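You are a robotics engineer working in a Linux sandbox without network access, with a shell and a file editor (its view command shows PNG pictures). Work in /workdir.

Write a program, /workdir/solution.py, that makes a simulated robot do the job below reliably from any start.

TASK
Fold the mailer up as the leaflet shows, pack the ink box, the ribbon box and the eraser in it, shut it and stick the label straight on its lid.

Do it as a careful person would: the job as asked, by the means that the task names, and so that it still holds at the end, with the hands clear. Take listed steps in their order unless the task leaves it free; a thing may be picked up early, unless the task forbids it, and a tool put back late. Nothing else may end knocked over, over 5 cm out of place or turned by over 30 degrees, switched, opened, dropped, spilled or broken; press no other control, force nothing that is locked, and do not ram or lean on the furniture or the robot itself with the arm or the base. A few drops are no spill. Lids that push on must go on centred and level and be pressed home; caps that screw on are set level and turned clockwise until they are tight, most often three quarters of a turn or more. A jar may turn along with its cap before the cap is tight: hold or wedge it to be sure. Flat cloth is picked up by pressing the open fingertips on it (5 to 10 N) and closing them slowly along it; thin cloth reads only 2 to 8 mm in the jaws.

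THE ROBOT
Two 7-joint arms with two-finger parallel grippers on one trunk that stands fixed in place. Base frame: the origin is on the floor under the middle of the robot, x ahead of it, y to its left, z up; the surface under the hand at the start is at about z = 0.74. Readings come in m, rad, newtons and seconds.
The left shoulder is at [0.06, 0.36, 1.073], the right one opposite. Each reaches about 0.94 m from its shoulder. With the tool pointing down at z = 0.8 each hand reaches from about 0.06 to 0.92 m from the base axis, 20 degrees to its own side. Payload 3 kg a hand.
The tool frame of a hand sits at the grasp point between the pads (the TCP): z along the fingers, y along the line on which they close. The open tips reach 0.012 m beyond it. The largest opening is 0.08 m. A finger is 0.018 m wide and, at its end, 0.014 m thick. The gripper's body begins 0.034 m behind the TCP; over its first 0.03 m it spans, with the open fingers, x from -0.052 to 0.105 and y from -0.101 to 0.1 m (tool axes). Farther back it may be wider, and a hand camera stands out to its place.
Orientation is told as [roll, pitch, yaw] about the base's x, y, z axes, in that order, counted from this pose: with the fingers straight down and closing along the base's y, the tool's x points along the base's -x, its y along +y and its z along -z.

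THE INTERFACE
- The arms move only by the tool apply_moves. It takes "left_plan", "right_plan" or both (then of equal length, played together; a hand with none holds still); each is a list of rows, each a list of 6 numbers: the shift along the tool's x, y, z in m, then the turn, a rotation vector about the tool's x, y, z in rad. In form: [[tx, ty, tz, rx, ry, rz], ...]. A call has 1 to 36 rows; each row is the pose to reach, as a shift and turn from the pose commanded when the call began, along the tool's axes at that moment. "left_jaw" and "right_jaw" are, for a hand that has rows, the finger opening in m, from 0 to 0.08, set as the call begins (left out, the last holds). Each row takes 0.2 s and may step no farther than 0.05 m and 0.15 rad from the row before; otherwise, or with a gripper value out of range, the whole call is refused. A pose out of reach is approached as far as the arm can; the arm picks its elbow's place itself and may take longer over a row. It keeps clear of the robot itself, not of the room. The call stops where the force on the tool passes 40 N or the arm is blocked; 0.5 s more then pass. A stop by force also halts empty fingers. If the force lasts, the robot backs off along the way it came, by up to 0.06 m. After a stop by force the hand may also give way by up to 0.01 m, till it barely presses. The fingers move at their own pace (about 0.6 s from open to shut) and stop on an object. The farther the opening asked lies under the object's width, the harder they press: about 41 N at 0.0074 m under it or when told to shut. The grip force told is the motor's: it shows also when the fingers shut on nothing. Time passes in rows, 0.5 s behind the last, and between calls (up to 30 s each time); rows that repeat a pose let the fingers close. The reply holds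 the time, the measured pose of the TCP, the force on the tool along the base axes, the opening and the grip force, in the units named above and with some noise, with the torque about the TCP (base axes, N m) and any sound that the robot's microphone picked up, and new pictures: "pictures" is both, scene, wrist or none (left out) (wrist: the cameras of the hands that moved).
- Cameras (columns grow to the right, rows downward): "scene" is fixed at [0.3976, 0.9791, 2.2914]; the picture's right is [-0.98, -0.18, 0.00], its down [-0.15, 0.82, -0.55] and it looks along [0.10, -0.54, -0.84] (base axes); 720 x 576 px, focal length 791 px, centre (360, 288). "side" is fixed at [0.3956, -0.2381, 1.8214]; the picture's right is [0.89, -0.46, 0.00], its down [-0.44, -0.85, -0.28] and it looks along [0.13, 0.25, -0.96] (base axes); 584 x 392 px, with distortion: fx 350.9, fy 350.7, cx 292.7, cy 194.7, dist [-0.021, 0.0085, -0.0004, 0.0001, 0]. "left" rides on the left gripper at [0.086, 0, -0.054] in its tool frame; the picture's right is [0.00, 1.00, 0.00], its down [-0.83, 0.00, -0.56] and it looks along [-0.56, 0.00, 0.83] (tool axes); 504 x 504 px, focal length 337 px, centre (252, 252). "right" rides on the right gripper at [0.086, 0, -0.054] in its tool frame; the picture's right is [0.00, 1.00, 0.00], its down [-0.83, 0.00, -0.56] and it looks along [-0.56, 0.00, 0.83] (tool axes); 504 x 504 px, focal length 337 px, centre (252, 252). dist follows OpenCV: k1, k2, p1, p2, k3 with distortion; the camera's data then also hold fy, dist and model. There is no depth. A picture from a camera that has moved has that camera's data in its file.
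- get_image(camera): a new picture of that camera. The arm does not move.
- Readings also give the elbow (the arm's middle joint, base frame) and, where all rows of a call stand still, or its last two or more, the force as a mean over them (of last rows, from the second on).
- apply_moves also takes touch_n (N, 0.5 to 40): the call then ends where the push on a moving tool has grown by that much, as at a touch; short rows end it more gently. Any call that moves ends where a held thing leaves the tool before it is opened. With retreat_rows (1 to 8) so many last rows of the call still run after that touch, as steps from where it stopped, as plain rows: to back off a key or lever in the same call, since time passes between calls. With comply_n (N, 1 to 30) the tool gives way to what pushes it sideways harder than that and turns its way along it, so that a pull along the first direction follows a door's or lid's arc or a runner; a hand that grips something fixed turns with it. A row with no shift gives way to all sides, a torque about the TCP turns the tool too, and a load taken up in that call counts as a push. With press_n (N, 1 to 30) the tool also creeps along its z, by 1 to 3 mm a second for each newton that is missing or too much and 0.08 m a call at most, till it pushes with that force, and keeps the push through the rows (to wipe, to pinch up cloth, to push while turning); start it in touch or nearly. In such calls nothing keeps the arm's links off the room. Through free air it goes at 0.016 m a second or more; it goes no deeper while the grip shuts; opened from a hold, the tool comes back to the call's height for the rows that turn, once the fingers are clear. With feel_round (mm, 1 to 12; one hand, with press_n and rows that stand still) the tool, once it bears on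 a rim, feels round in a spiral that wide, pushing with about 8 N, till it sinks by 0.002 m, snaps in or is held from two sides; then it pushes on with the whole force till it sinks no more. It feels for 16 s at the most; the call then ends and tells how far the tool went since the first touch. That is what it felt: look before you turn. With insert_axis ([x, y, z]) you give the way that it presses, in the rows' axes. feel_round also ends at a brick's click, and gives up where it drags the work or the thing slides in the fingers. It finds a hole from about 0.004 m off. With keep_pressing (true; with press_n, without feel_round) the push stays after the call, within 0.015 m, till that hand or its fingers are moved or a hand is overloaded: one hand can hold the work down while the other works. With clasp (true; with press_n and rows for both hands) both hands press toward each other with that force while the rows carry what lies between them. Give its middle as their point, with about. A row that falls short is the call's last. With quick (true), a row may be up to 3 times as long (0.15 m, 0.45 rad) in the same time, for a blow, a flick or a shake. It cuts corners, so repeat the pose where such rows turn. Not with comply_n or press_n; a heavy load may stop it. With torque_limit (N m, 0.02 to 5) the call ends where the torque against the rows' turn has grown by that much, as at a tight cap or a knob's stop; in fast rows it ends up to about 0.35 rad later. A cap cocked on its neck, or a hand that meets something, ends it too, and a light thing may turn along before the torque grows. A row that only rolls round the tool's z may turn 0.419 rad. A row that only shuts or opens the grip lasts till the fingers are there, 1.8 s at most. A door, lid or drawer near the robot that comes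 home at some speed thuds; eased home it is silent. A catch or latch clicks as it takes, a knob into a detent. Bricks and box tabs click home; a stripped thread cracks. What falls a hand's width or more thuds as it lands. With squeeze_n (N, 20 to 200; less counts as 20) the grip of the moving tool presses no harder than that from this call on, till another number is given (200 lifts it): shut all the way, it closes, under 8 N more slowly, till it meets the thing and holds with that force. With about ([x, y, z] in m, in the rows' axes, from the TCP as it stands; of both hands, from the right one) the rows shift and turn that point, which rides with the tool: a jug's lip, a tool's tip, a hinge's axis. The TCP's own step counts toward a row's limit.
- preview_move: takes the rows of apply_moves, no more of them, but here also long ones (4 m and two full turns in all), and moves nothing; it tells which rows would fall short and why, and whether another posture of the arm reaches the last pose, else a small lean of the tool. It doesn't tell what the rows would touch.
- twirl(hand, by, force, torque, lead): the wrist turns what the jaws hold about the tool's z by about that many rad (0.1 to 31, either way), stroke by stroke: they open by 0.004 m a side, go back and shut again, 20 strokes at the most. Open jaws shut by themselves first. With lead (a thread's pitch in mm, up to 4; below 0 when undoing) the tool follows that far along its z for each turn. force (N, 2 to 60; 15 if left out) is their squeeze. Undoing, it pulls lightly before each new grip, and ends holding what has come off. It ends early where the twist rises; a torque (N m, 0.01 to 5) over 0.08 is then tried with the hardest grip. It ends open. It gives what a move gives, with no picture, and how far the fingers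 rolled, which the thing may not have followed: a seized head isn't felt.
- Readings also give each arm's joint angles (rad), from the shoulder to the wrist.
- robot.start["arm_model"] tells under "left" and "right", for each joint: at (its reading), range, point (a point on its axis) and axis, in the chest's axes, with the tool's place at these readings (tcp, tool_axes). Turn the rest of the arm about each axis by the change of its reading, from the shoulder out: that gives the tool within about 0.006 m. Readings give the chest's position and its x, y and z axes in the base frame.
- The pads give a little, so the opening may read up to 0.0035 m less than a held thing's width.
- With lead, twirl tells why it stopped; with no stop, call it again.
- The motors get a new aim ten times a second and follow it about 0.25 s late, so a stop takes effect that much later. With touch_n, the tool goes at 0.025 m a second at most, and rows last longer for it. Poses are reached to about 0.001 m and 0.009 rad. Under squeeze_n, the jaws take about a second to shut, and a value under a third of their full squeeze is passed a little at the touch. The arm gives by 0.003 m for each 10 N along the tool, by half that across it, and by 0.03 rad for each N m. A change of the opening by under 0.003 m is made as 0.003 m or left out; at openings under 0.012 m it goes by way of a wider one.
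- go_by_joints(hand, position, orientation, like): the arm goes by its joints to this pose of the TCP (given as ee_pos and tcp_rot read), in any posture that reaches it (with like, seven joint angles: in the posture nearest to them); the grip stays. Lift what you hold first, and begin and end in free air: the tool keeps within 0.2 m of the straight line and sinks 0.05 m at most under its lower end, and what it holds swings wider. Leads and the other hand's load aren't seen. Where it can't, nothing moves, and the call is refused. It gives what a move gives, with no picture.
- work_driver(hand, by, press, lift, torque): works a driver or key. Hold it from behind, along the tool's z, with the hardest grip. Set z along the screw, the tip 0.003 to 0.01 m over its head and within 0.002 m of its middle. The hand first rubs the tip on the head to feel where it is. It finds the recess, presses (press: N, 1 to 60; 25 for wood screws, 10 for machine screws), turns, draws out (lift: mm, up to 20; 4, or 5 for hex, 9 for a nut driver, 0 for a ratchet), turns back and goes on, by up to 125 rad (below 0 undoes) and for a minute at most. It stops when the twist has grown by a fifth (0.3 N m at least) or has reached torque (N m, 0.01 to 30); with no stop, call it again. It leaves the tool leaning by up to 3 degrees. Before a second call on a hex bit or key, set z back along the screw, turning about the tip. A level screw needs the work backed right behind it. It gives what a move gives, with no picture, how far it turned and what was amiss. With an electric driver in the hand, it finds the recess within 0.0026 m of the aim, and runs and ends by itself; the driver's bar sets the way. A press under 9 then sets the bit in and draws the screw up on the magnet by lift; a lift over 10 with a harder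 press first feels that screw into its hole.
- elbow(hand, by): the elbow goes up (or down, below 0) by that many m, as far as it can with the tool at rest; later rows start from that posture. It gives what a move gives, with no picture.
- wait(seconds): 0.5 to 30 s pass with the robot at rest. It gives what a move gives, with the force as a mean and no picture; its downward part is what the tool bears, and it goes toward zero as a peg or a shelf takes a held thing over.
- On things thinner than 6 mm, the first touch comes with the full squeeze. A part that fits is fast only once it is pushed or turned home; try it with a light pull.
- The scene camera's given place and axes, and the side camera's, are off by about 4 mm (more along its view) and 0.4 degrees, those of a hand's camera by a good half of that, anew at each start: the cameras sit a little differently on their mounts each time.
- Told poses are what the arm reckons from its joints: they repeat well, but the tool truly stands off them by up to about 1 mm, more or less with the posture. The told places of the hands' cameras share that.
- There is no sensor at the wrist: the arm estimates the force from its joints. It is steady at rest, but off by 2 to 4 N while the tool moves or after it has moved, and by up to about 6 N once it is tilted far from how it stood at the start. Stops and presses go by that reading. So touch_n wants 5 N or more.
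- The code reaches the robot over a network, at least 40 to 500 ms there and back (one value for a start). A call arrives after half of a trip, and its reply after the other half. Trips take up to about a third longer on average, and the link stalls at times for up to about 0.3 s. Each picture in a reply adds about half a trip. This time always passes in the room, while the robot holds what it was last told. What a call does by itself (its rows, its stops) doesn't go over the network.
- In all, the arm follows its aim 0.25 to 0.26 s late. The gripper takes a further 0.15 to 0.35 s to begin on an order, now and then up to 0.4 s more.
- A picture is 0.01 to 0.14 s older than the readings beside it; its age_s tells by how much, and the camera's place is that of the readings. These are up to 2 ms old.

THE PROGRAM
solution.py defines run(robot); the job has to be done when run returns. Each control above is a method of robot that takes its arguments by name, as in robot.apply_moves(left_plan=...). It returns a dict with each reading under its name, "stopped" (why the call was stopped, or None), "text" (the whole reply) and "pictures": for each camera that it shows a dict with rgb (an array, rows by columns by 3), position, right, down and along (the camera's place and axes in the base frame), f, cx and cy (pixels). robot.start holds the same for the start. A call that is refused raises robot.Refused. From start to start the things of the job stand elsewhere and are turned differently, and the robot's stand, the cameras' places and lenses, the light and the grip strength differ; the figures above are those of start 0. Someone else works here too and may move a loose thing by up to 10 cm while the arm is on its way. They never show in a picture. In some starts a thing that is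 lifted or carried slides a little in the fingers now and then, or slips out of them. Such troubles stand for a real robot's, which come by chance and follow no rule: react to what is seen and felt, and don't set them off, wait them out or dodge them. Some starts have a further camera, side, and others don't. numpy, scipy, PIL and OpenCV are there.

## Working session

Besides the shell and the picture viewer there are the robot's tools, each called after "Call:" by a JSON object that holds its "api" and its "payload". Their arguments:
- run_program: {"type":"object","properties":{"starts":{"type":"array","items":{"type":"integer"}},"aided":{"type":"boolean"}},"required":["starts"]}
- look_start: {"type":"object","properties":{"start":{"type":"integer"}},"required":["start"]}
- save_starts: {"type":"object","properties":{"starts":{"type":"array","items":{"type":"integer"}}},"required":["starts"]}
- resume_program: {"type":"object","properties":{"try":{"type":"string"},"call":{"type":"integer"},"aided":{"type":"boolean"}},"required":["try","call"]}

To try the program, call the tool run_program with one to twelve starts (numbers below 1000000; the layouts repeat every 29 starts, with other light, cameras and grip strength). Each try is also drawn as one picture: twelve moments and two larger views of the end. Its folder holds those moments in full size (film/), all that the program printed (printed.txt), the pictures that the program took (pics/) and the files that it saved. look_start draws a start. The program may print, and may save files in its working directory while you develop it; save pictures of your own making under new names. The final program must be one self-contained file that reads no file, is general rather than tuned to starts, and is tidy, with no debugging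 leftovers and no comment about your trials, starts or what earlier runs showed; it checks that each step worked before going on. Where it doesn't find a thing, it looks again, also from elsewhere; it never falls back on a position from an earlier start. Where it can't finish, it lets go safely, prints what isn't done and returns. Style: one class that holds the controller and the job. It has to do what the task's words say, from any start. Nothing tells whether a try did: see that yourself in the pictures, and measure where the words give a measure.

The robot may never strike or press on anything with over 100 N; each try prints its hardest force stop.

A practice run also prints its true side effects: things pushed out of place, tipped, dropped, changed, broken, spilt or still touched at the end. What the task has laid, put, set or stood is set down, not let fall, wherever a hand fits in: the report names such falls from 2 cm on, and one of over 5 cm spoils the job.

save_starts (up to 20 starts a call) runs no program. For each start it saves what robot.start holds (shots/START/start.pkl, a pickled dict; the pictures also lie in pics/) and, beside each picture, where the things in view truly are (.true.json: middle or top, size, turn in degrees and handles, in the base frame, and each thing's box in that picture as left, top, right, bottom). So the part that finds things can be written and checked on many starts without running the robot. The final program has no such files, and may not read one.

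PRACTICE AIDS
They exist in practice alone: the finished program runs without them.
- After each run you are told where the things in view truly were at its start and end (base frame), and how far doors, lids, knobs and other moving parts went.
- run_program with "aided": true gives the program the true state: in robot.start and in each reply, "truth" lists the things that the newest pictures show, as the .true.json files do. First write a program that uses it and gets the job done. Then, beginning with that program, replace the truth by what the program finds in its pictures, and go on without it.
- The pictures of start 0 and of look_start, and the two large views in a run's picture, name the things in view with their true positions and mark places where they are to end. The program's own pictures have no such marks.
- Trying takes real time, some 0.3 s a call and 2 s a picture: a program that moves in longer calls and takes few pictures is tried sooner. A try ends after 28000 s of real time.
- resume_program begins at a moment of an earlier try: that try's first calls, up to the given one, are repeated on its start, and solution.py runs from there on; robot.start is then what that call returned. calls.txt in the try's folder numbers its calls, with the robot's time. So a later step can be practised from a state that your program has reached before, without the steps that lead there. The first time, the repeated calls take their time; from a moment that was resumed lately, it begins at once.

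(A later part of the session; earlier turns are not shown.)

View /workdir/tmp/a.png

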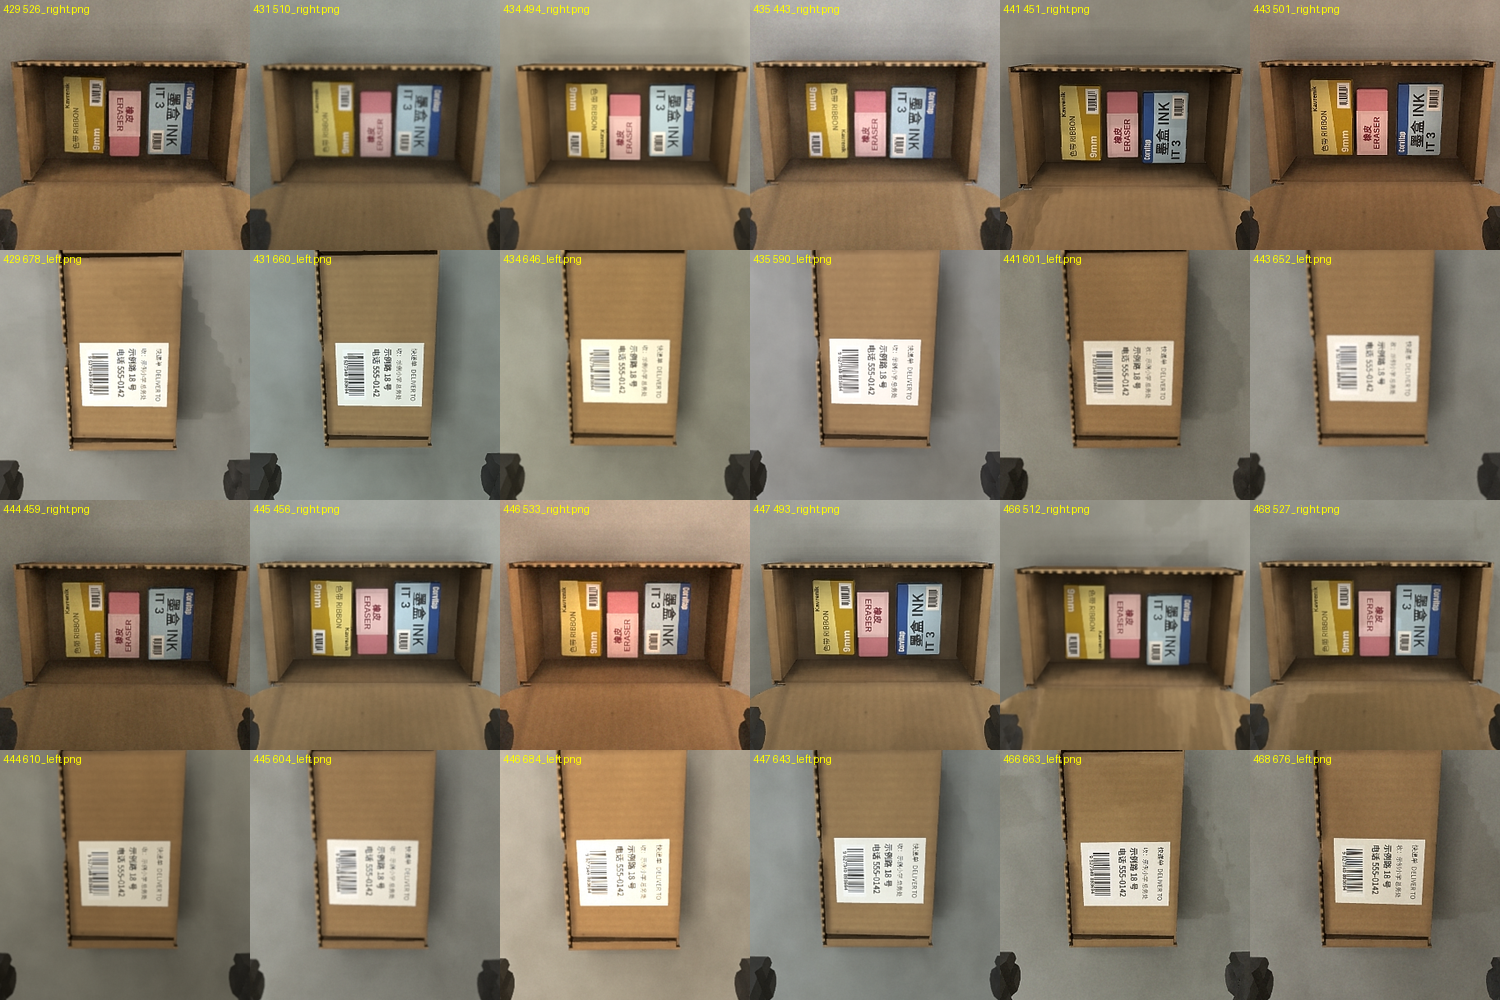

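```bash
cd /workdir; grep -n "print(\|open(\|mark(\|truth\|imwrite\|pickle\|^import\|^from\|^class\|^def " solution.py; grep -n "#" solution.py | grep -v "# ----" | head -60; python3 -m pyflakes solution.py 2>&1 | head
```

```text
7:import re
9:import cv2
10:import numpy as np
11:from scipy.optimize import least_squares
12:from scipy.spatial.transform import Rotation
74:def cos(degrees):
78:def sin(degrees):
82:def spin(vector):
87:def rot(axis, degrees):
92:def pose(point, turn=np.eye(3), at=(0, 0, 0)):
100:def hand(azimuth, lean=0, roll=0):
105:def flat(x, y, yaw):
110:def polar(radius, degrees, across=0):
115:def raised(target, height):
119:def at_least(target, height):
124:def heading(matrix):
128:def corners(*spans):
132:def apply(matrix, points):
136:def climb(score, place, steps):
148:def wrap(degrees, period=360):
152:class MailerJob:
334:        print('trouble:', trouble)
343:                print('trouble:', further)
578:    def footprint(self, places):
608:            template = self.footprint([flat(*GRID[middle, middle, :2], yaw)])[:2 * middle + 1, :2 * middle + 1]
642:        loose = self.footprint([self.base])
671:        contour = max(cv2.findContours(self.footprint([flat(500, 0, 0)]), cv2.RETR_EXTERNAL, cv2.CHAIN_APPROX_NONE)[0],
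721:        mask = self.footprint([flat(*place) for place in route])
973:            print('lifting on after:', trouble)
1653:            print('holding on after:', trouble)
1798:        print('not done: ' + ', '.join(step.__name__.replace('_', ' ') for step in steps) if steps else 'done')
1801:def run(robot):
27:# name: parent, direction away from the hinge, the hinge's place in that direction, outline when flat
52:# item: its place (x, y) in the tray, and the roll and height of the fingertips that lay it there
54:# The bearings and distances by which an item that lies awkwardly may be shifted.
57:# The bright and dark patches of the feeder, seen from above: weight, span across the label, span along it.
60:# The ways to hold the label: the hand's azimuth and lean.
66:# What the hands sweep while they fold, in the mailer's frame: near the table, and lower than an item.
932:    # The steps are written for the right hand as the main one; they are mirrored when the left hand leads.
1552:    # Its frame has the origin in its middle and y along its length, toward the feeder's roll.
python3.13: No module named pyflakes
```

Call:
{"api": "run_program", "payload": {"starts": [448,449,450,451,452,453,454,455,456,457,459,461]}}

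```text
start 448: the program ran to its end; ended at 1405 s after 566 calls; force stops 0; side effects: none; picture: runs/173_start448/film.png
truly, at the start (base frame, m): mailer middle [0.443, 0.005, 0.741], turned -114.0 degrees; ink box middle [0.408, 0.339, 0.749], turned -128.0 degrees; mailer inside top [0.447, 0.003, 0.743], turned -114.0 degrees; ribbon box middle [0.634, 0.24, 0.748], turned 126.0 degrees; eraser middle [0.56, -0.211, 0.748], turned 24.0 degrees; label middle [0.553, -0.317, 0.799], turned -121.0 degrees; mailer tuck flap middle [0.656, -0.09, 0.741], turned to -0.0 degrees (shut 90.0, open 0.0); label feeder middle [0.585, -0.336, 0.775], turned -121.0 degrees; mailer right lid wing middle [0.547, -0.154, 0.741], turned to 0.0 degrees (shut 90.0, open 0.0); mailer lid middle [0.588, -0.06, 0.741], turned to -0.0 degrees (shut 90.0, open 0.0); mailer left inner wall middle [0.518, 0.174, 0.741], turned to -0.0 degrees (shut 90.0, open 0.0); mailer right back ear middle [0.469, -0.13, 0.741], turned to 0.0 degrees (shut 90.0, open 0.0); mailer left wall top middle [0.506, 0.145, 0.741], turned to -0.0 degrees (shut 90.0, open 0.0); mailer back wall middle [0.516, -0.028, 0.741], turned to -0.0 degrees (shut 90.0, open 0.0); mailer left outer wall middle [0.493, 0.116, 0.741], turned to -0.0 degrees (shut 90.0, open 0.0); mailer left lid wing middle [0.63, 0.034, 0.741], turned to 0.0 degrees (shut 90.0, open 0.0)
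truly, at the end (base frame, m): mailer middle [0.458, 0.064, 0.741], turned -87.0 degrees; ink box middle [0.462, 0.105, 0.752], turned -177.0 degrees; mailer inside top [0.462, 0.064, 0.743], turned -87.0 degrees; eraser middle [0.466, 0.06, 0.751], turned 3.0 degrees; label middle [0.459, 0.044, 0.798], turned -88.0 degrees; label feeder middle [0.585, -0.336, 0.775], turned -121.0 degrees; mailer left wall top middle [0.454, 0.154, 0.799], turned to 87.7 degrees (shut 90.0, open 0.0); mailer left outer wall middle [0.454, 0.157, 0.77], turned to 89.5 degrees (shut 90.0, open 0.0); mailer left back ear middle [0.483, 0.155, 0.768], turned to 89.4 degrees (shut 90.0, open 0.0); mailer left inner wall middle [0.454, 0.15, 0.771], turned to 91.6 degrees (shut 90.0, open 0.0); mailer left front ear middle [0.425, 0.153, 0.769], turned to 89.4 degrees (shut 90.0, open 0.0); mailer left lid wing middle [0.456, 0.141, 0.776], turned to 103.2 degrees (shut 90.0, open 0.0); mailer right wall top middle [0.462, -0.026, 0.799], turned to 87.2 degrees (shut 90.0, open 0.0); mailer right outer wall middle [0.462, -0.029, 0.77], turned to 89.5 degrees (shut 90.0, open 0.0)
truly, parts that move: mailer tuck flap turns from 90 (shut) to 0 (open) degrees: -0 at the start, -2.6 to 113.6 on the way, 88 at the end; mailer right lid wing turns from 90 (shut) to 0 (open) degrees: 0 at the start, -0.6 to 172 on the way, 93.1 at the end; mailer lid turns from 90 (shut) to 0 (open) degrees: -0 at the start, -58.4 to 91.5 on the way, 91.5 at the end; mailer left inner wall turns from 90 (shut) to 0 (open) degrees: -0 at the start, -0 to 154.6 on the way, 91.6 at the end; mailer right back ear turns from 90 (shut) to 0 (open) degrees: 0 at the start, -0.6 to 144 on the way, 89.4 at the end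; mailer left wall top turns from 90 (shut) to 0 (open) degrees: -0 at the start, -1.6 to 89.7 on the way, 87.7 at the end; mailer back wall turns from 90 (shut) to 0 (open) degrees: -0 at the start, -0 to 91.3 on the way, 91.2 at the end; mailer left outer wall turns from 90 (shut) to 0 (open) degrees: -0 at the start, -0 to 90.5 on the way, 89.5 at the end
done

start 449: the program ran to its end; ended at 1258 s after 572 calls; force stops 0; side effects: none; picture: runs/173_start449/film.png
truly, at the start (base frame, m): mailer middle [0.488, 0.113, 0.741], turned 155.0 degrees; ink box middle [0.525, 0.386, 0.749], turned -8.0 degrees; mailer inside top [0.486, 0.11, 0.743], turned 155.0 degrees; ribbon box middle [0.374, 0.343, 0.748], turned 57.0 degrees; eraser middle [0.431, -0.217, 0.748], turned 18.0 degrees; label middle [0.549, -0.191, 0.799], turned -124.0 degrees; label feeder middle [0.58, -0.212, 0.775], turned -124.0 degrees; mailer left lid wing middle [0.513, -0.074, 0.741], turned to 0.0 degrees (shut 90.0, open 0.0); mailer left back ear middle [0.556, -0.006, 0.741], turned to 0.0 degrees (shut 90.0, open 0.0); mailer tuck flap middle [0.389, -0.098, 0.741], turned to -0.0 degrees (shut 90.0, open 0.0); mailer lid middle [0.42, -0.03, 0.741], turned to -0.0 degrees (shut 90.0, open 0.0); mailer left inner wall middle [0.655, 0.035, 0.741], turned to -0.0 degrees (shut 90.0, open 0.0); mailer left wall top middle [0.627, 0.048, 0.741], turned to -0.0 degrees (shut 90.0, open 0.0); mailer back wall middle [0.454, 0.041, 0.741], turned to -0.0 degrees (shut 90.0, open 0.0); mailer left outer wall middle [0.598, 0.061, 0.741], turned to -0.0 degrees (shut 90.0, open 0.0); mailer front wall middle [0.521, 0.185, 0.741], turned to 0.0 degrees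 (shut 90.0, open 0.0)
truly, at the end (base frame, m): mailer middle [0.456, 0.15, 0.741], turned -86.0 degrees; ink box middle [0.461, 0.19, 0.752], turned 4.0 degrees; mailer inside top [0.46, 0.15, 0.743], turned -86.0 degrees; ribbon box middle [0.462, 0.107, 0.751], turned 3.0 degrees; eraser middle [0.462, 0.147, 0.751], turned 4.0 degrees; label middle [0.459, 0.129, 0.798], turned -86.0 degrees; label feeder middle [0.58, -0.212, 0.775], turned -124.0 degrees; mailer left wall top middle [0.449, 0.24, 0.799], turned to 87.6 degrees (shut 90.0, open 0.0); mailer left outer wall middle [0.449, 0.243, 0.77], turned to 89.5 degrees (shut 90.0, open 0.0); mailer left back ear middle [0.478, 0.242, 0.768], turned to 89.4 degrees (shut 90.0, open 0.0); mailer left inner wall middle [0.449, 0.236, 0.771], turned to 91.7 degrees (shut 90.0, open 0.0); mailer left lid wing middle [0.451, 0.227, 0.776], turned to 103.3 degrees (shut 90.0, open 0.0); mailer left front ear middle [0.42, 0.238, 0.769], turned to 89.4 degrees (shut 90.0, open 0.0)
truly, parts that move: mailer left lid wing turns from 90 (shut) to 0 (open) degrees: 0 at the start, 0 to 172 on the way, 103.3 at the end; mailer left back ear turns from 90 (shut) to 0 (open) degrees: 0 at the start, 0 to 148.3 on the way, 89.4 at the end; mailer tuck flap turns from 90 (shut) to 0 (open) degrees: -0 at the start, -2.5 to 112.9 on the way, 88 at the end; mailer lid turns from 90 (shut) to 0 (open) degrees: -0 at the start, -57.8 to 91.5 on the way, 91.5 at the end; mailer left inner wall turns from 90 (shut) to 0 (open) degrees: -0 at the start, -0 to 154.6 on the way, 91.7 at the end; mailer left wall top turns from 90 (shut) to 0 (open) degrees: -0 at the start, -1.6 to 90 on the way, 87.6 at the end; mailer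 back wall turns from 90 (shut) to 0 (open) degrees: -0 at the start, -0 to 91.3 on the way, 91.2 at the end; mailer left outer wall turns from 90 (shut) to 0 (open) degrees: -0 at the start, -0 to 90.5 on the way, 89.5 at the end
done

start 450: the program ran to its end; ended at 1388 s after 656 calls; force stops 0; side effects: none; picture: runs/173_start450/film.png
truly, at the start (base frame, m): mailer middle [0.635, -0.078, 0.741], turned -13.0 degrees; ink box middle [0.465, 0.262, 0.749], turned 158.0 degrees; mailer inside top [0.636, -0.074, 0.743], turned -13.0 degrees; ribbon box middle [0.469, 0.087, 0.748], turned -119.0 degrees; eraser middle [0.552, -0.285, 0.748], turned 77.0 degrees; label middle [0.681, -0.296, 0.799], turned -111.0 degrees; label feeder middle [0.716, -0.309, 0.775], turned -111.0 degrees; mailer front wall middle [0.617, -0.155, 0.741], turned to 0.0 degrees (shut 90.0, open 0.0); mailer left front ear middle [0.507, -0.129, 0.741], turned to -0.0 degrees (shut 90.0, open 0.0); mailer right front ear middle [0.726, -0.18, 0.741], turned to -0.0 degrees (shut 90.0, open 0.0); mailer left lid wing middle [0.57, 0.1, 0.741], turned to 0.0 degrees (shut 90.0, open 0.0); mailer lid middle [0.67, 0.077, 0.741], turned to -0.0 degrees (shut 90.0, open 0.0); mailer tuck flap middle [0.687, 0.149, 0.741], turned to -0.0 degrees (shut 90.0, open 0.0); mailer left back ear middle [0.543, 0.024, 0.741], turned to 0.0 degrees (shut 90.0, open 0.0); mailer back wall middle [0.653, 0.0, 0.741], turned to -0.0 degrees (shut 90.0, open 0.0); mailer left outer wall middle [0.516, -0.05, 0.741], turned to -0.0 degrees (shut 90.0, open 0.0)
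truly, at the end (base frame, m): mailer middle [0.506, 0.036, 0.741], turned -88.0 degrees; ink box middle [0.508, 0.077, 0.752], turned -177.0 degrees; mailer inside top [0.51, 0.036, 0.743], turned -88.0 degrees; ribbon box middle [0.51, -0.006, 0.751], turned 1.0 degrees; eraser middle [0.511, 0.034, 0.751], turned 2.0 degrees; label middle [0.507, 0.017, 0.798], turned -88.0 degrees; label feeder middle [0.716, -0.31, 0.775], turned -111.0 degrees; mailer left wall top middle [0.502, 0.126, 0.799], turned to 87.4 degrees (shut 90.0, open 0.0); mailer left outer wall middle [0.502, 0.129, 0.77], turned to 89.5 degrees (shut 90.0, open 0.0); mailer left front ear middle [0.473, 0.125, 0.769], turned to 89.4 degrees (shut 90.0, open 0.0); mailer left inner wall middle [0.502, 0.122, 0.771], turned to 91.9 degrees (shut 90.0, open 0.0); mailer left back ear middle [0.53, 0.127, 0.768], turned to 89.4 degrees (shut 90.0, open 0.0); mailer left lid wing middle [0.504, 0.113, 0.776], turned to 103.2 degrees (shut 90.0, open 0.0); mailer right wall top middle [0.51, -0.054, 0.799], turned to 87.0 degrees (shut 90.0, open 0.0); mailer right outer wall middle [0.51, -0.058, 0.77], turned to 89.5 degrees (shut 90.0, open 0.0); mailer right front ear middle [0.48, -0.056, 0.769], turned to 89.4 degrees (shut 90.0, open 0.0)
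truly, parts that move: mailer front wall turns from 90 (shut) to 0 (open) degrees: 0 at the start, -0.1 to 150.6 on the way, 89.3 at the end; mailer left front ear turns from 90 (shut) to 0 (open) degrees: -0 at the start, -32.8 to 144.8 on the way, 89.4 at the end; mailer right front ear turns from 90 (shut) to 0 (open) degrees: -0 at the start, -32.8 to 147.4 on the way, 89.4 at the end; mailer left lid wing turns from 90 (shut) to 0 (open) degrees: 0 at the start, 0 to 172 on the way, 103.2 at the end; mailer lid turns from 90 (shut) to 0 (open) degrees: -0 at the start, -57.9 to 91.5 on the way, 91.5 at the end; mailer tuck flap turns from 90 (shut) to 0 (open) degrees: -0 at the start, -2.6 to 112.7 on the way, 88 at the end; mailer left back ear turns from 90 (shut) to 0 (open) degrees: 0 at the start, -1.4 to 146.7 on the way, 89.4 at the end; mailer back wall turns from 90 (shut) to 0 (open) degrees: -0 at the start, -0 to 91.3 on the way, 91.2 at the end
done

start 451: the program ran to its end; ended at 1158 s after 578 calls; force stops 0; side effects: none; picture: runs/173_start451/film.png
truly, at the start (base frame, m): mailer middle [0.454, -0.014, 0.741], turned -85.0 degrees; ink box middle [0.584, 0.256, 0.749], turned -146.0 degrees; mailer inside top [0.458, -0.014, 0.743], turned -85.0 degrees; ribbon box middle [0.611, 0.391, 0.748], turned 67.0 degrees; eraser middle [0.57, -0.343, 0.748], turned -16.0 degrees; label middle [0.652, -0.262, 0.799], turned -79.0 degrees; mailer right back ear middle [0.542, -0.12, 0.741], turned to 0.0 degrees (shut 90.0, open 0.0); mailer right wall top middle [0.467, -0.168, 0.741], turned to -0.0 degrees (shut 90.0, open 0.0); mailer right inner wall middle [0.469, -0.198, 0.741], turned to -0.0 degrees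 (shut 90.0, open 0.0); mailer right outer wall middle [0.464, -0.136, 0.741], turned to -0.0 degrees (shut 90.0, open 0.0); mailer right lid wing middle [0.621, -0.103, 0.741], turned to 0.0 degrees (shut 90.0, open 0.0); label feeder middle [0.689, -0.254, 0.775], turned -79.0 degrees; mailer left inner wall middle [0.439, 0.17, 0.741], turned to -0.0 degrees (shut 90.0, open 0.0); mailer right front ear middle [0.385, -0.133, 0.741], turned to -0.0 degrees (shut 90.0, open 0.0); mailer left wall top middle [0.441, 0.139, 0.741], turned to -0.0 degrees (shut 90.0, open 0.0); mailer back wall middle [0.534, -0.008, 0.741], turned to -0.0 degrees (shut 90.0, open 0.0)
truly, at the end (base frame, m): mailer middle [0.482, 0.081, 0.741], turned -86.0 degrees; ink box middle [0.484, 0.122, 0.752], turned -176.0 degrees; mailer inside top [0.486, 0.081, 0.743], turned -86.0 degrees; ribbon box middle [0.488, 0.037, 0.751], turned 3.0 degrees; eraser middle [0.489, 0.077, 0.751], turned 4.0 degrees; label middle [0.485, 0.061, 0.798], turned -86.0 degrees; label feeder middle [0.688, -0.254, 0.775], turned -79.0 degrees; mailer left wall top middle [0.475, 0.171, 0.799], turned to 87.5 degrees (shut 90.0, open 0.0); mailer left outer wall middle [0.475, 0.174, 0.77], turned to 89.5 degrees (shut 90.0, open 0.0); mailer left back ear middle [0.503, 0.173, 0.768], turned to 89.4 degrees (shut 90.0, open 0.0); mailer left inner wall middle [0.475, 0.167, 0.771], turned to 91.8 degrees (shut 90.0, open 0.0); mailer left front ear middle [0.446, 0.168, 0.769], turned to 89.4 degrees (shut 90.0, open 0.0); mailer left lid wing middle [0.477, 0.158, 0.776], turned to 103.3 degrees (shut 90.0, open 0.0); mailer right wall top middle [0.488, -0.009, 0.799], turned to 86.8 degrees (shut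 90.0, open 0.0)
truly, parts that move: mailer right back ear turns from 90 (shut) to 0 (open) degrees: 0 at the start, -2.1 to 147.9 on the way, 89.4 at the end; mailer right wall top turns from 90 (shut) to 0 (open) degrees: -0 at the start, -1.5 to 89.8 on the way, 86.8 at the end; mailer right inner wall turns from 90 (shut) to 0 (open) degrees: -0 at the start, -0.1 to 154.5 on the way, 92.4 at the end; mailer right outer wall turns from 90 (shut) to 0 (open) degrees: -0 at the start, -0 to 90.5 on the way, 89.5 at the end; mailer right lid wing turns from 90 (shut) to 0 (open) degrees: 0 at the start, 0 to 172 on the way, 91.8 at the end; mailer left inner wall turns from 90 (shut) to 0 (open) degrees: -0 at the start, -0 to 154.5 on the way, 91.8 at the end; mailer right front ear turns from 90 (shut) to 0 (open) degrees: -0 at the start, -33.1 to 146.8 on the way, 89.4 at the end; mailer left wall top turns from 90 (shut) to 0 (open) degrees: -0 at the start, -0.5 to 89.8 on the way, 87.5 at the end
trouble: the ribbon box was not caught
done

start 452: the program ran to its end; ended at 1273 s after 596 calls; force stops 1, the hardest at 40 N; side effects: none; picture: runs/173_start452/film.png
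truly, at the start (base frame, m): mailer middle [0.514, 0.064, 0.741], turned -177.0 degrees; ink box middle [0.388, 0.25, 0.749], turned 12.0 degrees; mailer inside top [0.514, 0.06, 0.743], turned -177.0 degrees; ribbon box middle [0.536, 0.371, 0.748], turned 109.0 degrees; eraser middle [0.383, -0.298, 0.748], turned 40.0 degrees; label middle [0.53, -0.31, 0.799], turned -90.0 degrees; mailer tuck flap middle [0.527, -0.169, 0.741], turned to -0.0 degrees (shut 90.0, open 0.0); label feeder middle [0.567, -0.31, 0.775], turned -90.0 degrees; mailer lid middle [0.523, -0.094, 0.741], turned to -0.0 degrees (shut 90.0, open 0.0); mailer right lid wing middle [0.42, -0.1, 0.741], turned to 0.0 degrees (shut 90.0, open 0.0); mailer front wall middle [0.51, 0.144, 0.741], turned to 0.0 degrees (shut 90.0, open 0.0); mailer left lid wing middle [0.625, -0.089, 0.741], turned to 0.0 degrees (shut 90.0, open 0.0); mailer right front ear middle [0.398, 0.136, 0.741], turned to -0.0 degrees (shut 90.0, open 0.0); mailer back wall middle [0.518, -0.016, 0.741], turned to -0.0 degrees (shut 90.0, open 0.0); mailer left front ear middle [0.622, 0.148, 0.741], turned to -0.0 degrees (shut 90.0, open 0.0); mailer right back ear middle [0.406, -0.021, 0.741], turned to 0.0 degrees (shut 90.0, open 0.0)
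truly, at the end (base frame, m): mailer middle [0.482, 0.061, 0.741], turned -84.0 degrees; ink box middle [0.481, 0.103, 0.752], turned 5.0 degrees; mailer inside top [0.486, 0.062, 0.743], turned -84.0 degrees; ribbon box middle [0.487, 0.018, 0.751], turned -175.0 degrees; eraser middle [0.487, 0.061, 0.751], turned 6.0 degrees; label middle [0.487, 0.04, 0.798], turned -84.0 degrees; label feeder middle [0.567, -0.31, 0.775], turned -90.0 degrees; mailer left wall top middle [0.473, 0.151, 0.799], turned to 87.2 degrees (shut 90.0, open 0.0); mailer left outer wall middle [0.473, 0.154, 0.77], turned to 89.5 degrees (shut 90.0, open 0.0); mailer left back ear middle [0.502, 0.154, 0.768], turned to 89.4 degrees (shut 90.0, open 0.0); mailer left inner wall middle [0.474, 0.147, 0.771], turned to 92.0 degrees (shut 90.0, open 0.0); mailer left front ear middle [0.444, 0.148, 0.769], turned to 89.4 degrees (shut 90.0, open 0.0); mailer left lid wing middle [0.476, 0.138, 0.776], turned to 103.2 degrees (shut 90.0, open 0.0); mailer right wall top middle [0.492, -0.029, 0.799], turned to 86.7 degrees (shut 90.0, open 0.0); mailer right outer wall middle [0.492, -0.032, 0.77], turned to 89.5 degrees (shut 90.0, open 0.0)
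truly, parts that move: mailer tuck flap turns from 90 (shut) to 0 (open) degrees: -0 at the start, -2.6 to 114.1 on the way, 88 at the end; mailer lid turns from 90 (shut) to 0 (open) degrees: -0 at the start, -57.6 to 91.5 on the way, 91.5 at the end; mailer right lid wing turns from 90 (shut) to 0 (open) degrees: 0 at the start, 0 to 172 on the way, 92.8 at the end; mailer front wall turns from 90 (shut) to 0 (open) degrees: 0 at the start, 0 to 150.4 on the way, 89.3 at the end; mailer left lid wing turns from 90 (shut) to 0 (open) degrees: 0 at the start, 0 to 172 on the way, 103.2 at the end; mailer right front ear turns from 90 (shut) to 0 (open) degrees: -0 at the start, -32.4 to 145.5 on the way, 89.4 at the end; mailer back wall turns from 90 (shut) to 0 (open) degrees: -0 at the start, -0 to 91.2 on the way, 91.2 at the end; mailer left front ear turns from 90 (shut) to 0 (open) degrees: -0 at the start, -32.4 to 147.2 on the way, 89.4 at the end
trouble: the ink box was not caught
done

start 453: the program ran to its end; ended at 1219 s after 584 calls; force stops 0; side effects: none; picture: runs/173_start453/film.png
truly, at the start (base frame, m): mailer middle [0.45, -0.082, 0.741], turned -54.0 degrees; ink box middle [0.52, 0.305, 0.749], turned -77.0 degrees; mailer inside top [0.454, -0.079, 0.743], turned -54.0 degrees; ribbon box middle [0.592, 0.185, 0.748], turned 103.0 degrees; eraser middle [0.362, -0.421, 0.748], turned -58.0 degrees; label middle [0.535, -0.395, 0.799], turned -76.0 degrees; label feeder middle [0.572, -0.386, 0.775], turned -76.0 degrees; mailer left lid wing middle [0.519, 0.094, 0.741], turned to 0.0 degrees (shut 90.0, open 0.0); mailer right inner wall middle [0.558, -0.232, 0.741], turned to -0.0 degrees (shut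 90.0, open 0.0); mailer lid middle [0.579, 0.011, 0.741], turned to -0.0 degrees (shut 90.0, open 0.0); mailer right wall top middle [0.54, -0.207, 0.741], turned to -0.0 degrees (shut 90.0, open 0.0); mailer left back ear middle [0.448, 0.055, 0.741], turned to 0.0 degrees (shut 90.0, open 0.0); mailer tuck flap middle [0.639, 0.055, 0.741], turned to -0.0 degrees (shut 90.0, open 0.0); mailer right front ear middle [0.452, -0.219, 0.741], turned to -0.0 degrees (shut 90.0, open 0.0); mailer back wall middle [0.515, -0.035, 0.741], turned to -0.0 degrees (shut 90.0, open 0.0); mailer right outer wall middle [0.522, -0.181, 0.741], turned to -0.0 degrees (shut 90.0, open 0.0)
truly, at the end (base frame, m): mailer middle [0.486, 0.038, 0.741], turned -84.0 degrees; ink box middle [0.492, 0.078, 0.752], turned 5.0 degrees; mailer inside top [0.49, 0.038, 0.743], turned -84.0 degrees; ribbon box middle [0.493, -0.003, 0.751], turned -176.0 degrees; eraser middle [0.496, 0.037, 0.751], turned 5.0 degrees; label middle [0.49, 0.016, 0.798], turned -84.0 degrees; label feeder middle [0.572, -0.386, 0.775], turned -76.0 degrees; mailer left wall top middle [0.478, 0.127, 0.799], turned to 87.6 degrees (shut 90.0, open 0.0); mailer left outer wall middle [0.477, 0.131, 0.77], turned to 89.5 degrees (shut 90.0, open 0.0); mailer left back ear middle [0.506, 0.13, 0.768], turned to 89.4 degrees (shut 90.0, open 0.0); mailer left inner wall middle [0.478, 0.124, 0.771], turned to 91.7 degrees (shut 90.0, open 0.0); mailer left front ear middle [0.448, 0.124, 0.769], turned to 89.4 degrees (shut 90.0, open 0.0); mailer left lid wing middle [0.48, 0.115, 0.776], turned to 103.2 degrees (shut 90.0, open 0.0); mailer right wall top middle [0.495, -0.052, 0.799], turned to 87.5 degrees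 (shut 90.0, open 0.0); mailer right outer wall middle [0.496, -0.055, 0.77], turned to 89.5 degrees (shut 90.0, open 0.0); mailer right front ear middle [0.466, -0.055, 0.769], turned to 89.4 degrees (shut 90.0, open 0.0)
truly, parts that move: mailer left lid wing turns from 90 (shut) to 0 (open) degrees: 0 at the start, -0.4 to 172 on the way, 103.2 at the end; mailer right inner wall turns from 90 (shut) to 0 (open) degrees: -0 at the start, -0 to 154.4 on the way, 91.7 at the end; mailer lid turns from 90 (shut) to 0 (open) degrees: -0 at the start, -59 to 91.5 on the way, 91.5 at the end; mailer right wall top turns from 90 (shut) to 0 (open) degrees: -0 at the start, -0.6 to 90.4 on the way, 87.5 at the end; mailer left back ear turns from 90 (shut) to 0 (open) degrees: 0 at the start, 0 to 146.2 on the way, 89.4 at the end; mailer tuck flap turns from 90 (shut) to 0 (open) degrees: -0 at the start, -2.6 to 113 on the way, 88 at the end; mailer right front ear turns from 90 (shut) to 0 (open) degrees: -0 at the start, -34.7 to 145.3 on the way, 89.4 at the end; mailer back wall turns from 90 (shut) to 0 (open) degrees: -0 at the start, -0 to 91.2 on the way, 91.2 at the end
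done

start 454: the program ran to its end; ended at 1132 s after 557 calls; force stops 0; side effects: none; picture: runs/173_start454/film.png
truly, at the start (base frame, m): mailer middle [0.509, -0.154, 0.741], turned -111.0 degrees; ink box middle [0.475, 0.297, 0.749], turned 147.0 degrees; mailer inside top [0.512, -0.155, 0.743], turned -111.0 degrees; ribbon box middle [0.425, 0.112, 0.748], turned -18.0 degrees; eraser middle [0.514, -0.454, 0.748], turned -138.0 degrees; label middle [0.645, -0.428, 0.799], turned -75.0 degrees; mailer left front ear middle [0.476, -0.021, 0.741], turned to -0.0 degrees (shut 90.0, open 0.0); mailer left inner wall middle [0.576, 0.018, 0.741], turned to -0.0 degrees (shut 90.0, open 0.0); mailer left wall top middle [0.564, -0.01, 0.741], turned to -0.0 degrees (shut 90.0, open 0.0); mailer left outer wall middle [0.553, -0.04, 0.741], turned to -0.0 degrees (shut 90.0, open 0.0); mailer right inner wall middle [0.441, -0.326, 0.741], turned to -0.0 degrees (shut 90.0, open 0.0); mailer right wall top middle [0.453, -0.297, 0.741], turned to -0.0 degrees (shut 90.0, open 0.0); mailer right outer wall middle [0.464, -0.267, 0.741], turned to -0.0 degrees (shut 90.0, open 0.0); mailer front wall middle [0.434, -0.125, 0.741], turned to 0.0 degrees (shut 90.0, open 0.0); mailer right back ear middle [0.541, -0.287, 0.741], turned to 0.0 degrees (shut 90.0, open 0.0); mailer left back ear middle [0.623, -0.078, 0.741], turned to 0.0 degrees (shut 90.0, open 0.0)
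truly, at the end (base frame, m): mailer middle [0.503, 0.041, 0.741], turned -86.0 degrees; ink box middle [0.502, 0.081, 0.752], turned -176.0 degrees; mailer inside top [0.507, 0.041, 0.743], turned -86.0 degrees; ribbon box middle [0.505, -0.004, 0.751], turned 3.0 degrees; eraser middle [0.509, 0.035, 0.751], turned -177.0 degrees; label middle [0.504, 0.019, 0.798], turned -85.0 degrees; label feeder middle [0.682, -0.418, 0.775], turned -75.0 degrees; mailer left wall top middle [0.497, 0.131, 0.799], turned to 86.2 degrees (shut 90.0, open 0.0); mailer left outer wall middle [0.497, 0.134, 0.77], turned to 89.5 degrees (shut 90.0, open 0.0); mailer left inner wall middle [0.497, 0.127, 0.771], turned to 93.0 degrees (shut 90.0, open 0.0); mailer left front ear middle [0.468, 0.129, 0.769], turned to 89.4 degrees (shut 90.0, open 0.0); mailer left back ear middle [0.525, 0.133, 0.768], turned to 89.4 degrees (shut 90.0, open 0.0); mailer left lid wing middle [0.499, 0.118, 0.776], turned to 103.2 degrees (shut 90.0, open 0.0); mailer right wall top middle [0.508, -0.049, 0.799], turned to 86.1 degrees (shut 90.0, open 0.0); mailer right outer wall middle [0.508, -0.052, 0.77], turned to 89.5 degrees (shut 90.0, open 0.0); mailer right front ear middle [0.479, -0.051, 0.769], turned to 89.4 degrees (shut 90.0, open 0.0)
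truly, parts that move: mailer left front ear turns from 90 (shut) to 0 (open) degrees: -0 at the start, -44.5 to 147.1 on the way, 89.4 at the end; mailer left inner wall turns from 90 (shut) to 0 (open) degrees: -0 at the start, -0 to 154.6 on the way, 93 at the end; mailer left wall top turns from 90 (shut) to 0 (open) degrees: -0 at the start, -1.6 to 89.7 on the way, 86.2 at the end; mailer left outer wall turns from 90 (shut) to 0 (open) degrees: -0 at the start, -0.1 to 90.5 on the way, 89.5 at the end; mailer right inner wall turns from 90 (shut) to 0 (open) degrees: -0 at the start, -0.1 to 154.5 on the way, 93.1 at the end; mailer right wall top turns from 90 (shut) to 0 (open) degrees: -0 at the start, -1.5 to 90 on the way, 86.1 at the end; mailer right outer wall turns from 90 (shut) to 0 (open) degrees: -0 at the start, -0.1 to 90.5 on the way, 89.5 at the end; mailer front wall turns from 90 (shut) to 0 (open) degrees: 0 at the start, 0 to 153.7 on the way, 89.3 at the end
done

start 455: the program ran to its end; ended at 1229 s after 589 calls; force stops 0; side effects: none; picture: runs/173_start455/film.png
truly, at the start (base frame, m): mailer middle [0.679, 0.073, 0.741], turned 75.0 degrees; ink box middle [0.432, 0.384, 0.749], turned -138.0 degrees; mailer inside top [0.676, 0.074, 0.743], turned 75.0 degrees; ribbon box middle [0.682, 0.363, 0.748], turned 106.0 degrees; eraser middle [0.42, -0.148, 0.748], turned -71.0 degrees; label middle [0.51, -0.316, 0.799], turned -57.0 degrees; mailer left inner wall middle [0.63, -0.105, 0.741], turned to -0.0 degrees (shut 90.0, open 0.0); mailer left wall top middle [0.639, -0.075, 0.741], turned to -0.0 degrees (shut 90.0, open 0.0); label feeder middle [0.541, -0.296, 0.775], turned -57.0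 degrees; mailer left outer wall middle [0.647, -0.044, 0.741], turned to -0.0 degrees (shut 90.0, open 0.0); mailer left back ear middle [0.574, -0.014, 0.741], turned to 0.0 degrees (shut 90.0, open 0.0); mailer left front ear middle [0.725, -0.056, 0.741], turned to -0.0 degrees (shut 90.0, open 0.0); mailer right lid wing middle [0.554, 0.214, 0.741], turned to 0.0 degrees (shut 90.0, open 0.0); mailer left lid wing middle [0.499, 0.016, 0.741], turned to 0.0 degrees (shut 90.0, open 0.0); mailer right back ear middle [0.633, 0.202, 0.741], turned to 0.0 degrees (shut 90.0, open 0.0); mailer tuck flap middle [0.455, 0.135, 0.741], turned to -0.0 degrees (shut 90.0, open 0.0)
truly, at the end (base frame, m): mailer middle [0.488, 0.09, 0.741], turned -85.0 degrees; ink box middle [0.491, 0.13, 0.752], turned -175.0 degrees; mailer inside top [0.492, 0.091, 0.743], turned -85.0 degrees; ribbon box middle [0.494, 0.047, 0.751], turned -175.0 degrees; eraser middle [0.494, 0.086, 0.751], turned -175.0 degrees; label middle [0.492, 0.069, 0.798], turned -85.0 degrees; label feeder middle [0.541, -0.296, 0.775], turned -57.0 degrees; mailer left wall top middle [0.481, 0.18, 0.799], turned to 87.5 degrees (shut 90.0, open 0.0); mailer left outer wall middle [0.481, 0.183, 0.77], turned to 89.5 degrees (shut 90.0, open 0.0); mailer left back ear middle [0.509, 0.182, 0.768], turned to 89.4 degrees (shut 90.0, open 0.0); mailer left inner wall middle [0.481, 0.176, 0.771], turned to 91.7 degrees (shut 90.0, open 0.0); mailer left lid wing middle [0.483, 0.167, 0.776], turned to 103.3 degrees (shut 90.0, open 0.0)
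truly, parts that move: mailer left inner wall turns from 90 (shut) to 0 (open) degrees: -0 at the start, -0 to 154.6 on the way, 91.7 at the end; mailer left wall top turns from 90 (shut) to 0 (open) degrees: -0 at the start, -1.6 to 89.8 on the way, 87.5 at the end; mailer left outer wall turns from 90 (shut) to 0 (open) degrees: -0 at the start, -0 to 90.5 on the way, 89.5 at the end; mailer left back ear turns from 90 (shut) to 0 (open) degrees: 0 at the start, -1.4 to 147.1 on the way, 89.4 at the end; mailer left front ear turns from 90 (shut) to 0 (open) degrees: -0 at the start, -33.5 to 147.5 on the way, 89.4 at the end; mailer right lid wing turns from 90 (shut) to 0 (open) degrees: 0 at the start, -0.3 to 172 on the way, 91 at the end; mailer left lid wing turns from 90 (shut) to 0 (open) degrees: 0 at the start, 0 to 172 on the way, 103.3 at the end; mailer right back ear turns from 90 (shut) to 0 (open) degrees: 0 at the start, -1.4 to 147.7 on the way, 89.4 at the end
done

start 456: the program ran to its end; ended at 1278 s after 603 calls; force stops 0; side effects: none; picture: runs/173_start456/film.png
truly, at the start (base frame, m): mailer middle [0.463, -0.05, 0.741], turned -19.0 degrees; ink box middle [0.431, 0.293, 0.749], turned -175.0 degrees; mailer inside top [0.465, -0.046, 0.743], turned -19.0 degrees; ribbon box middle [0.598, 0.248, 0.748], turned -90.0 degrees; eraser middle [0.61, -0.281, 0.748], turned -3.0 degrees; label middle [0.481, -0.416, 0.799], turned -74.0 degrees; mailer tuck flap middle [0.538, 0.171, 0.741], turned to -0.0 degrees (shut 90.0, open 0.0); mailer lid middle [0.514, 0.1, 0.741], turned to -0.0 degrees (shut 90.0, open 0.0); mailer left lid wing middle [0.417, 0.133, 0.741], turned to 0.0 degrees (shut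 90.0, open 0.0); mailer right lid wing middle [0.612, 0.068, 0.741], turned to 0.0 degrees (shut 90.0, open 0.0); label feeder middle [0.517, -0.406, 0.775], turned -74.0 degrees; mailer back wall middle [0.489, 0.026, 0.741], turned to -0.0 degrees (shut 90.0, open 0.0); mailer left back ear middle [0.382, 0.06, 0.741], turned to 0.0 degrees (shut 90.0, open 0.0); mailer right back ear middle [0.595, -0.012, 0.741], turned to 0.0 degrees (shut 90.0, open 0.0); mailer right front ear middle [0.545, -0.16, 0.741], turned to -0.0 degrees (shut 90.0, open 0.0); mailer left outer wall middle [0.348, -0.011, 0.741], turned to -0.0 degrees (shut 90.0, open 0.0)
truly, at the end (base frame, m): mailer middle [0.467, 0.044, 0.741], turned -80.0 degrees; ink box middle [0.465, 0.084, 0.752], turned -169.0 degrees; mailer inside top [0.471, 0.044, 0.743], turned -80.0 degrees; ribbon box middle [0.475, 0.002, 0.751], turned 8.0 degrees; eraser middle [0.475, 0.041, 0.751], turned -170.0 degrees; label middle [0.473, 0.023, 0.798], turned -80.0 degrees; label feeder middle [0.517, -0.406, 0.775], turned -74.0 degrees; mailer left wall top middle [0.452, 0.133, 0.799], turned to 86.9 degrees (shut 90.0, open 0.0); mailer left back ear middle [0.48, 0.137, 0.768], turned to 89.4 degrees (shut 90.0, open 0.0); mailer left outer wall middle [0.451, 0.136, 0.77], turned to 89.5 degrees (shut 90.0, open 0.0); mailer left inner wall middle [0.452, 0.129, 0.771], turned to 92.4 degrees (shut 90.0, open 0.0); mailer left lid wing middle [0.455, 0.12, 0.776], turned to 103.2 degrees (shut 90.0, open 0.0); mailer left front ear middle [0.423, 0.128, 0.769], turned to 89.4 degrees (shut 90.0, open 0.0); mailer right wall top middle [0.483, -0.045, 0.799], turned to 86.6 degrees (shut 90.0,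 open 0.0); mailer right outer wall middle [0.483, -0.048, 0.77], turned to 89.5 degrees (shut 90.0, open 0.0); mailer right front ear middle [0.454, -0.05, 0.769], turned to 89.4 degrees (shut 90.0, open 0.0)
truly, parts that move: mailer tuck flap turns from 90 (shut) to 0 (open) degrees: -0 at the start, -2.6 to 113.7 on the way, 88 at the end; mailer lid turns from 90 (shut) to 0 (open) degrees: -0 at the start, -57.7 to 91.5 on the way, 91.5 at the end; mailer left lid wing turns from 90 (shut) to 0 (open) degrees: 0 at the start, 0 to 172 on the way, 103.2 at the end; mailer right lid wing turns from 90 (shut) to 0 (open) degrees: 0 at the start, -1 to 172 on the way, 91.3 at the end; mailer back wall turns from 90 (shut) to 0 (open) degrees: -0 at the start, -0 to 91.3 on the way, 91.2 at the end; mailer left back ear turns from 90 (shut) to 0 (open) degrees: 0 at the start, -0.9 to 146.4 on the way, 89.4 at the end; mailer right back ear turns from 90 (shut) to 0 (open) degrees: 0 at the start, -0.9 to 146.7 on the way, 89.4 at the end; mailer right front ear turns from 90 (shut) to 0 (open) degrees: -0 at the start, -31.6 to 143.3 on the way, 89.4 at the end
trouble: nothing was felt where the card should be
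done

start 457: the program ran to its end; ended at 1211 s after 592 calls; force stops 0; side effects: none; picture: runs/173_start457/film.png
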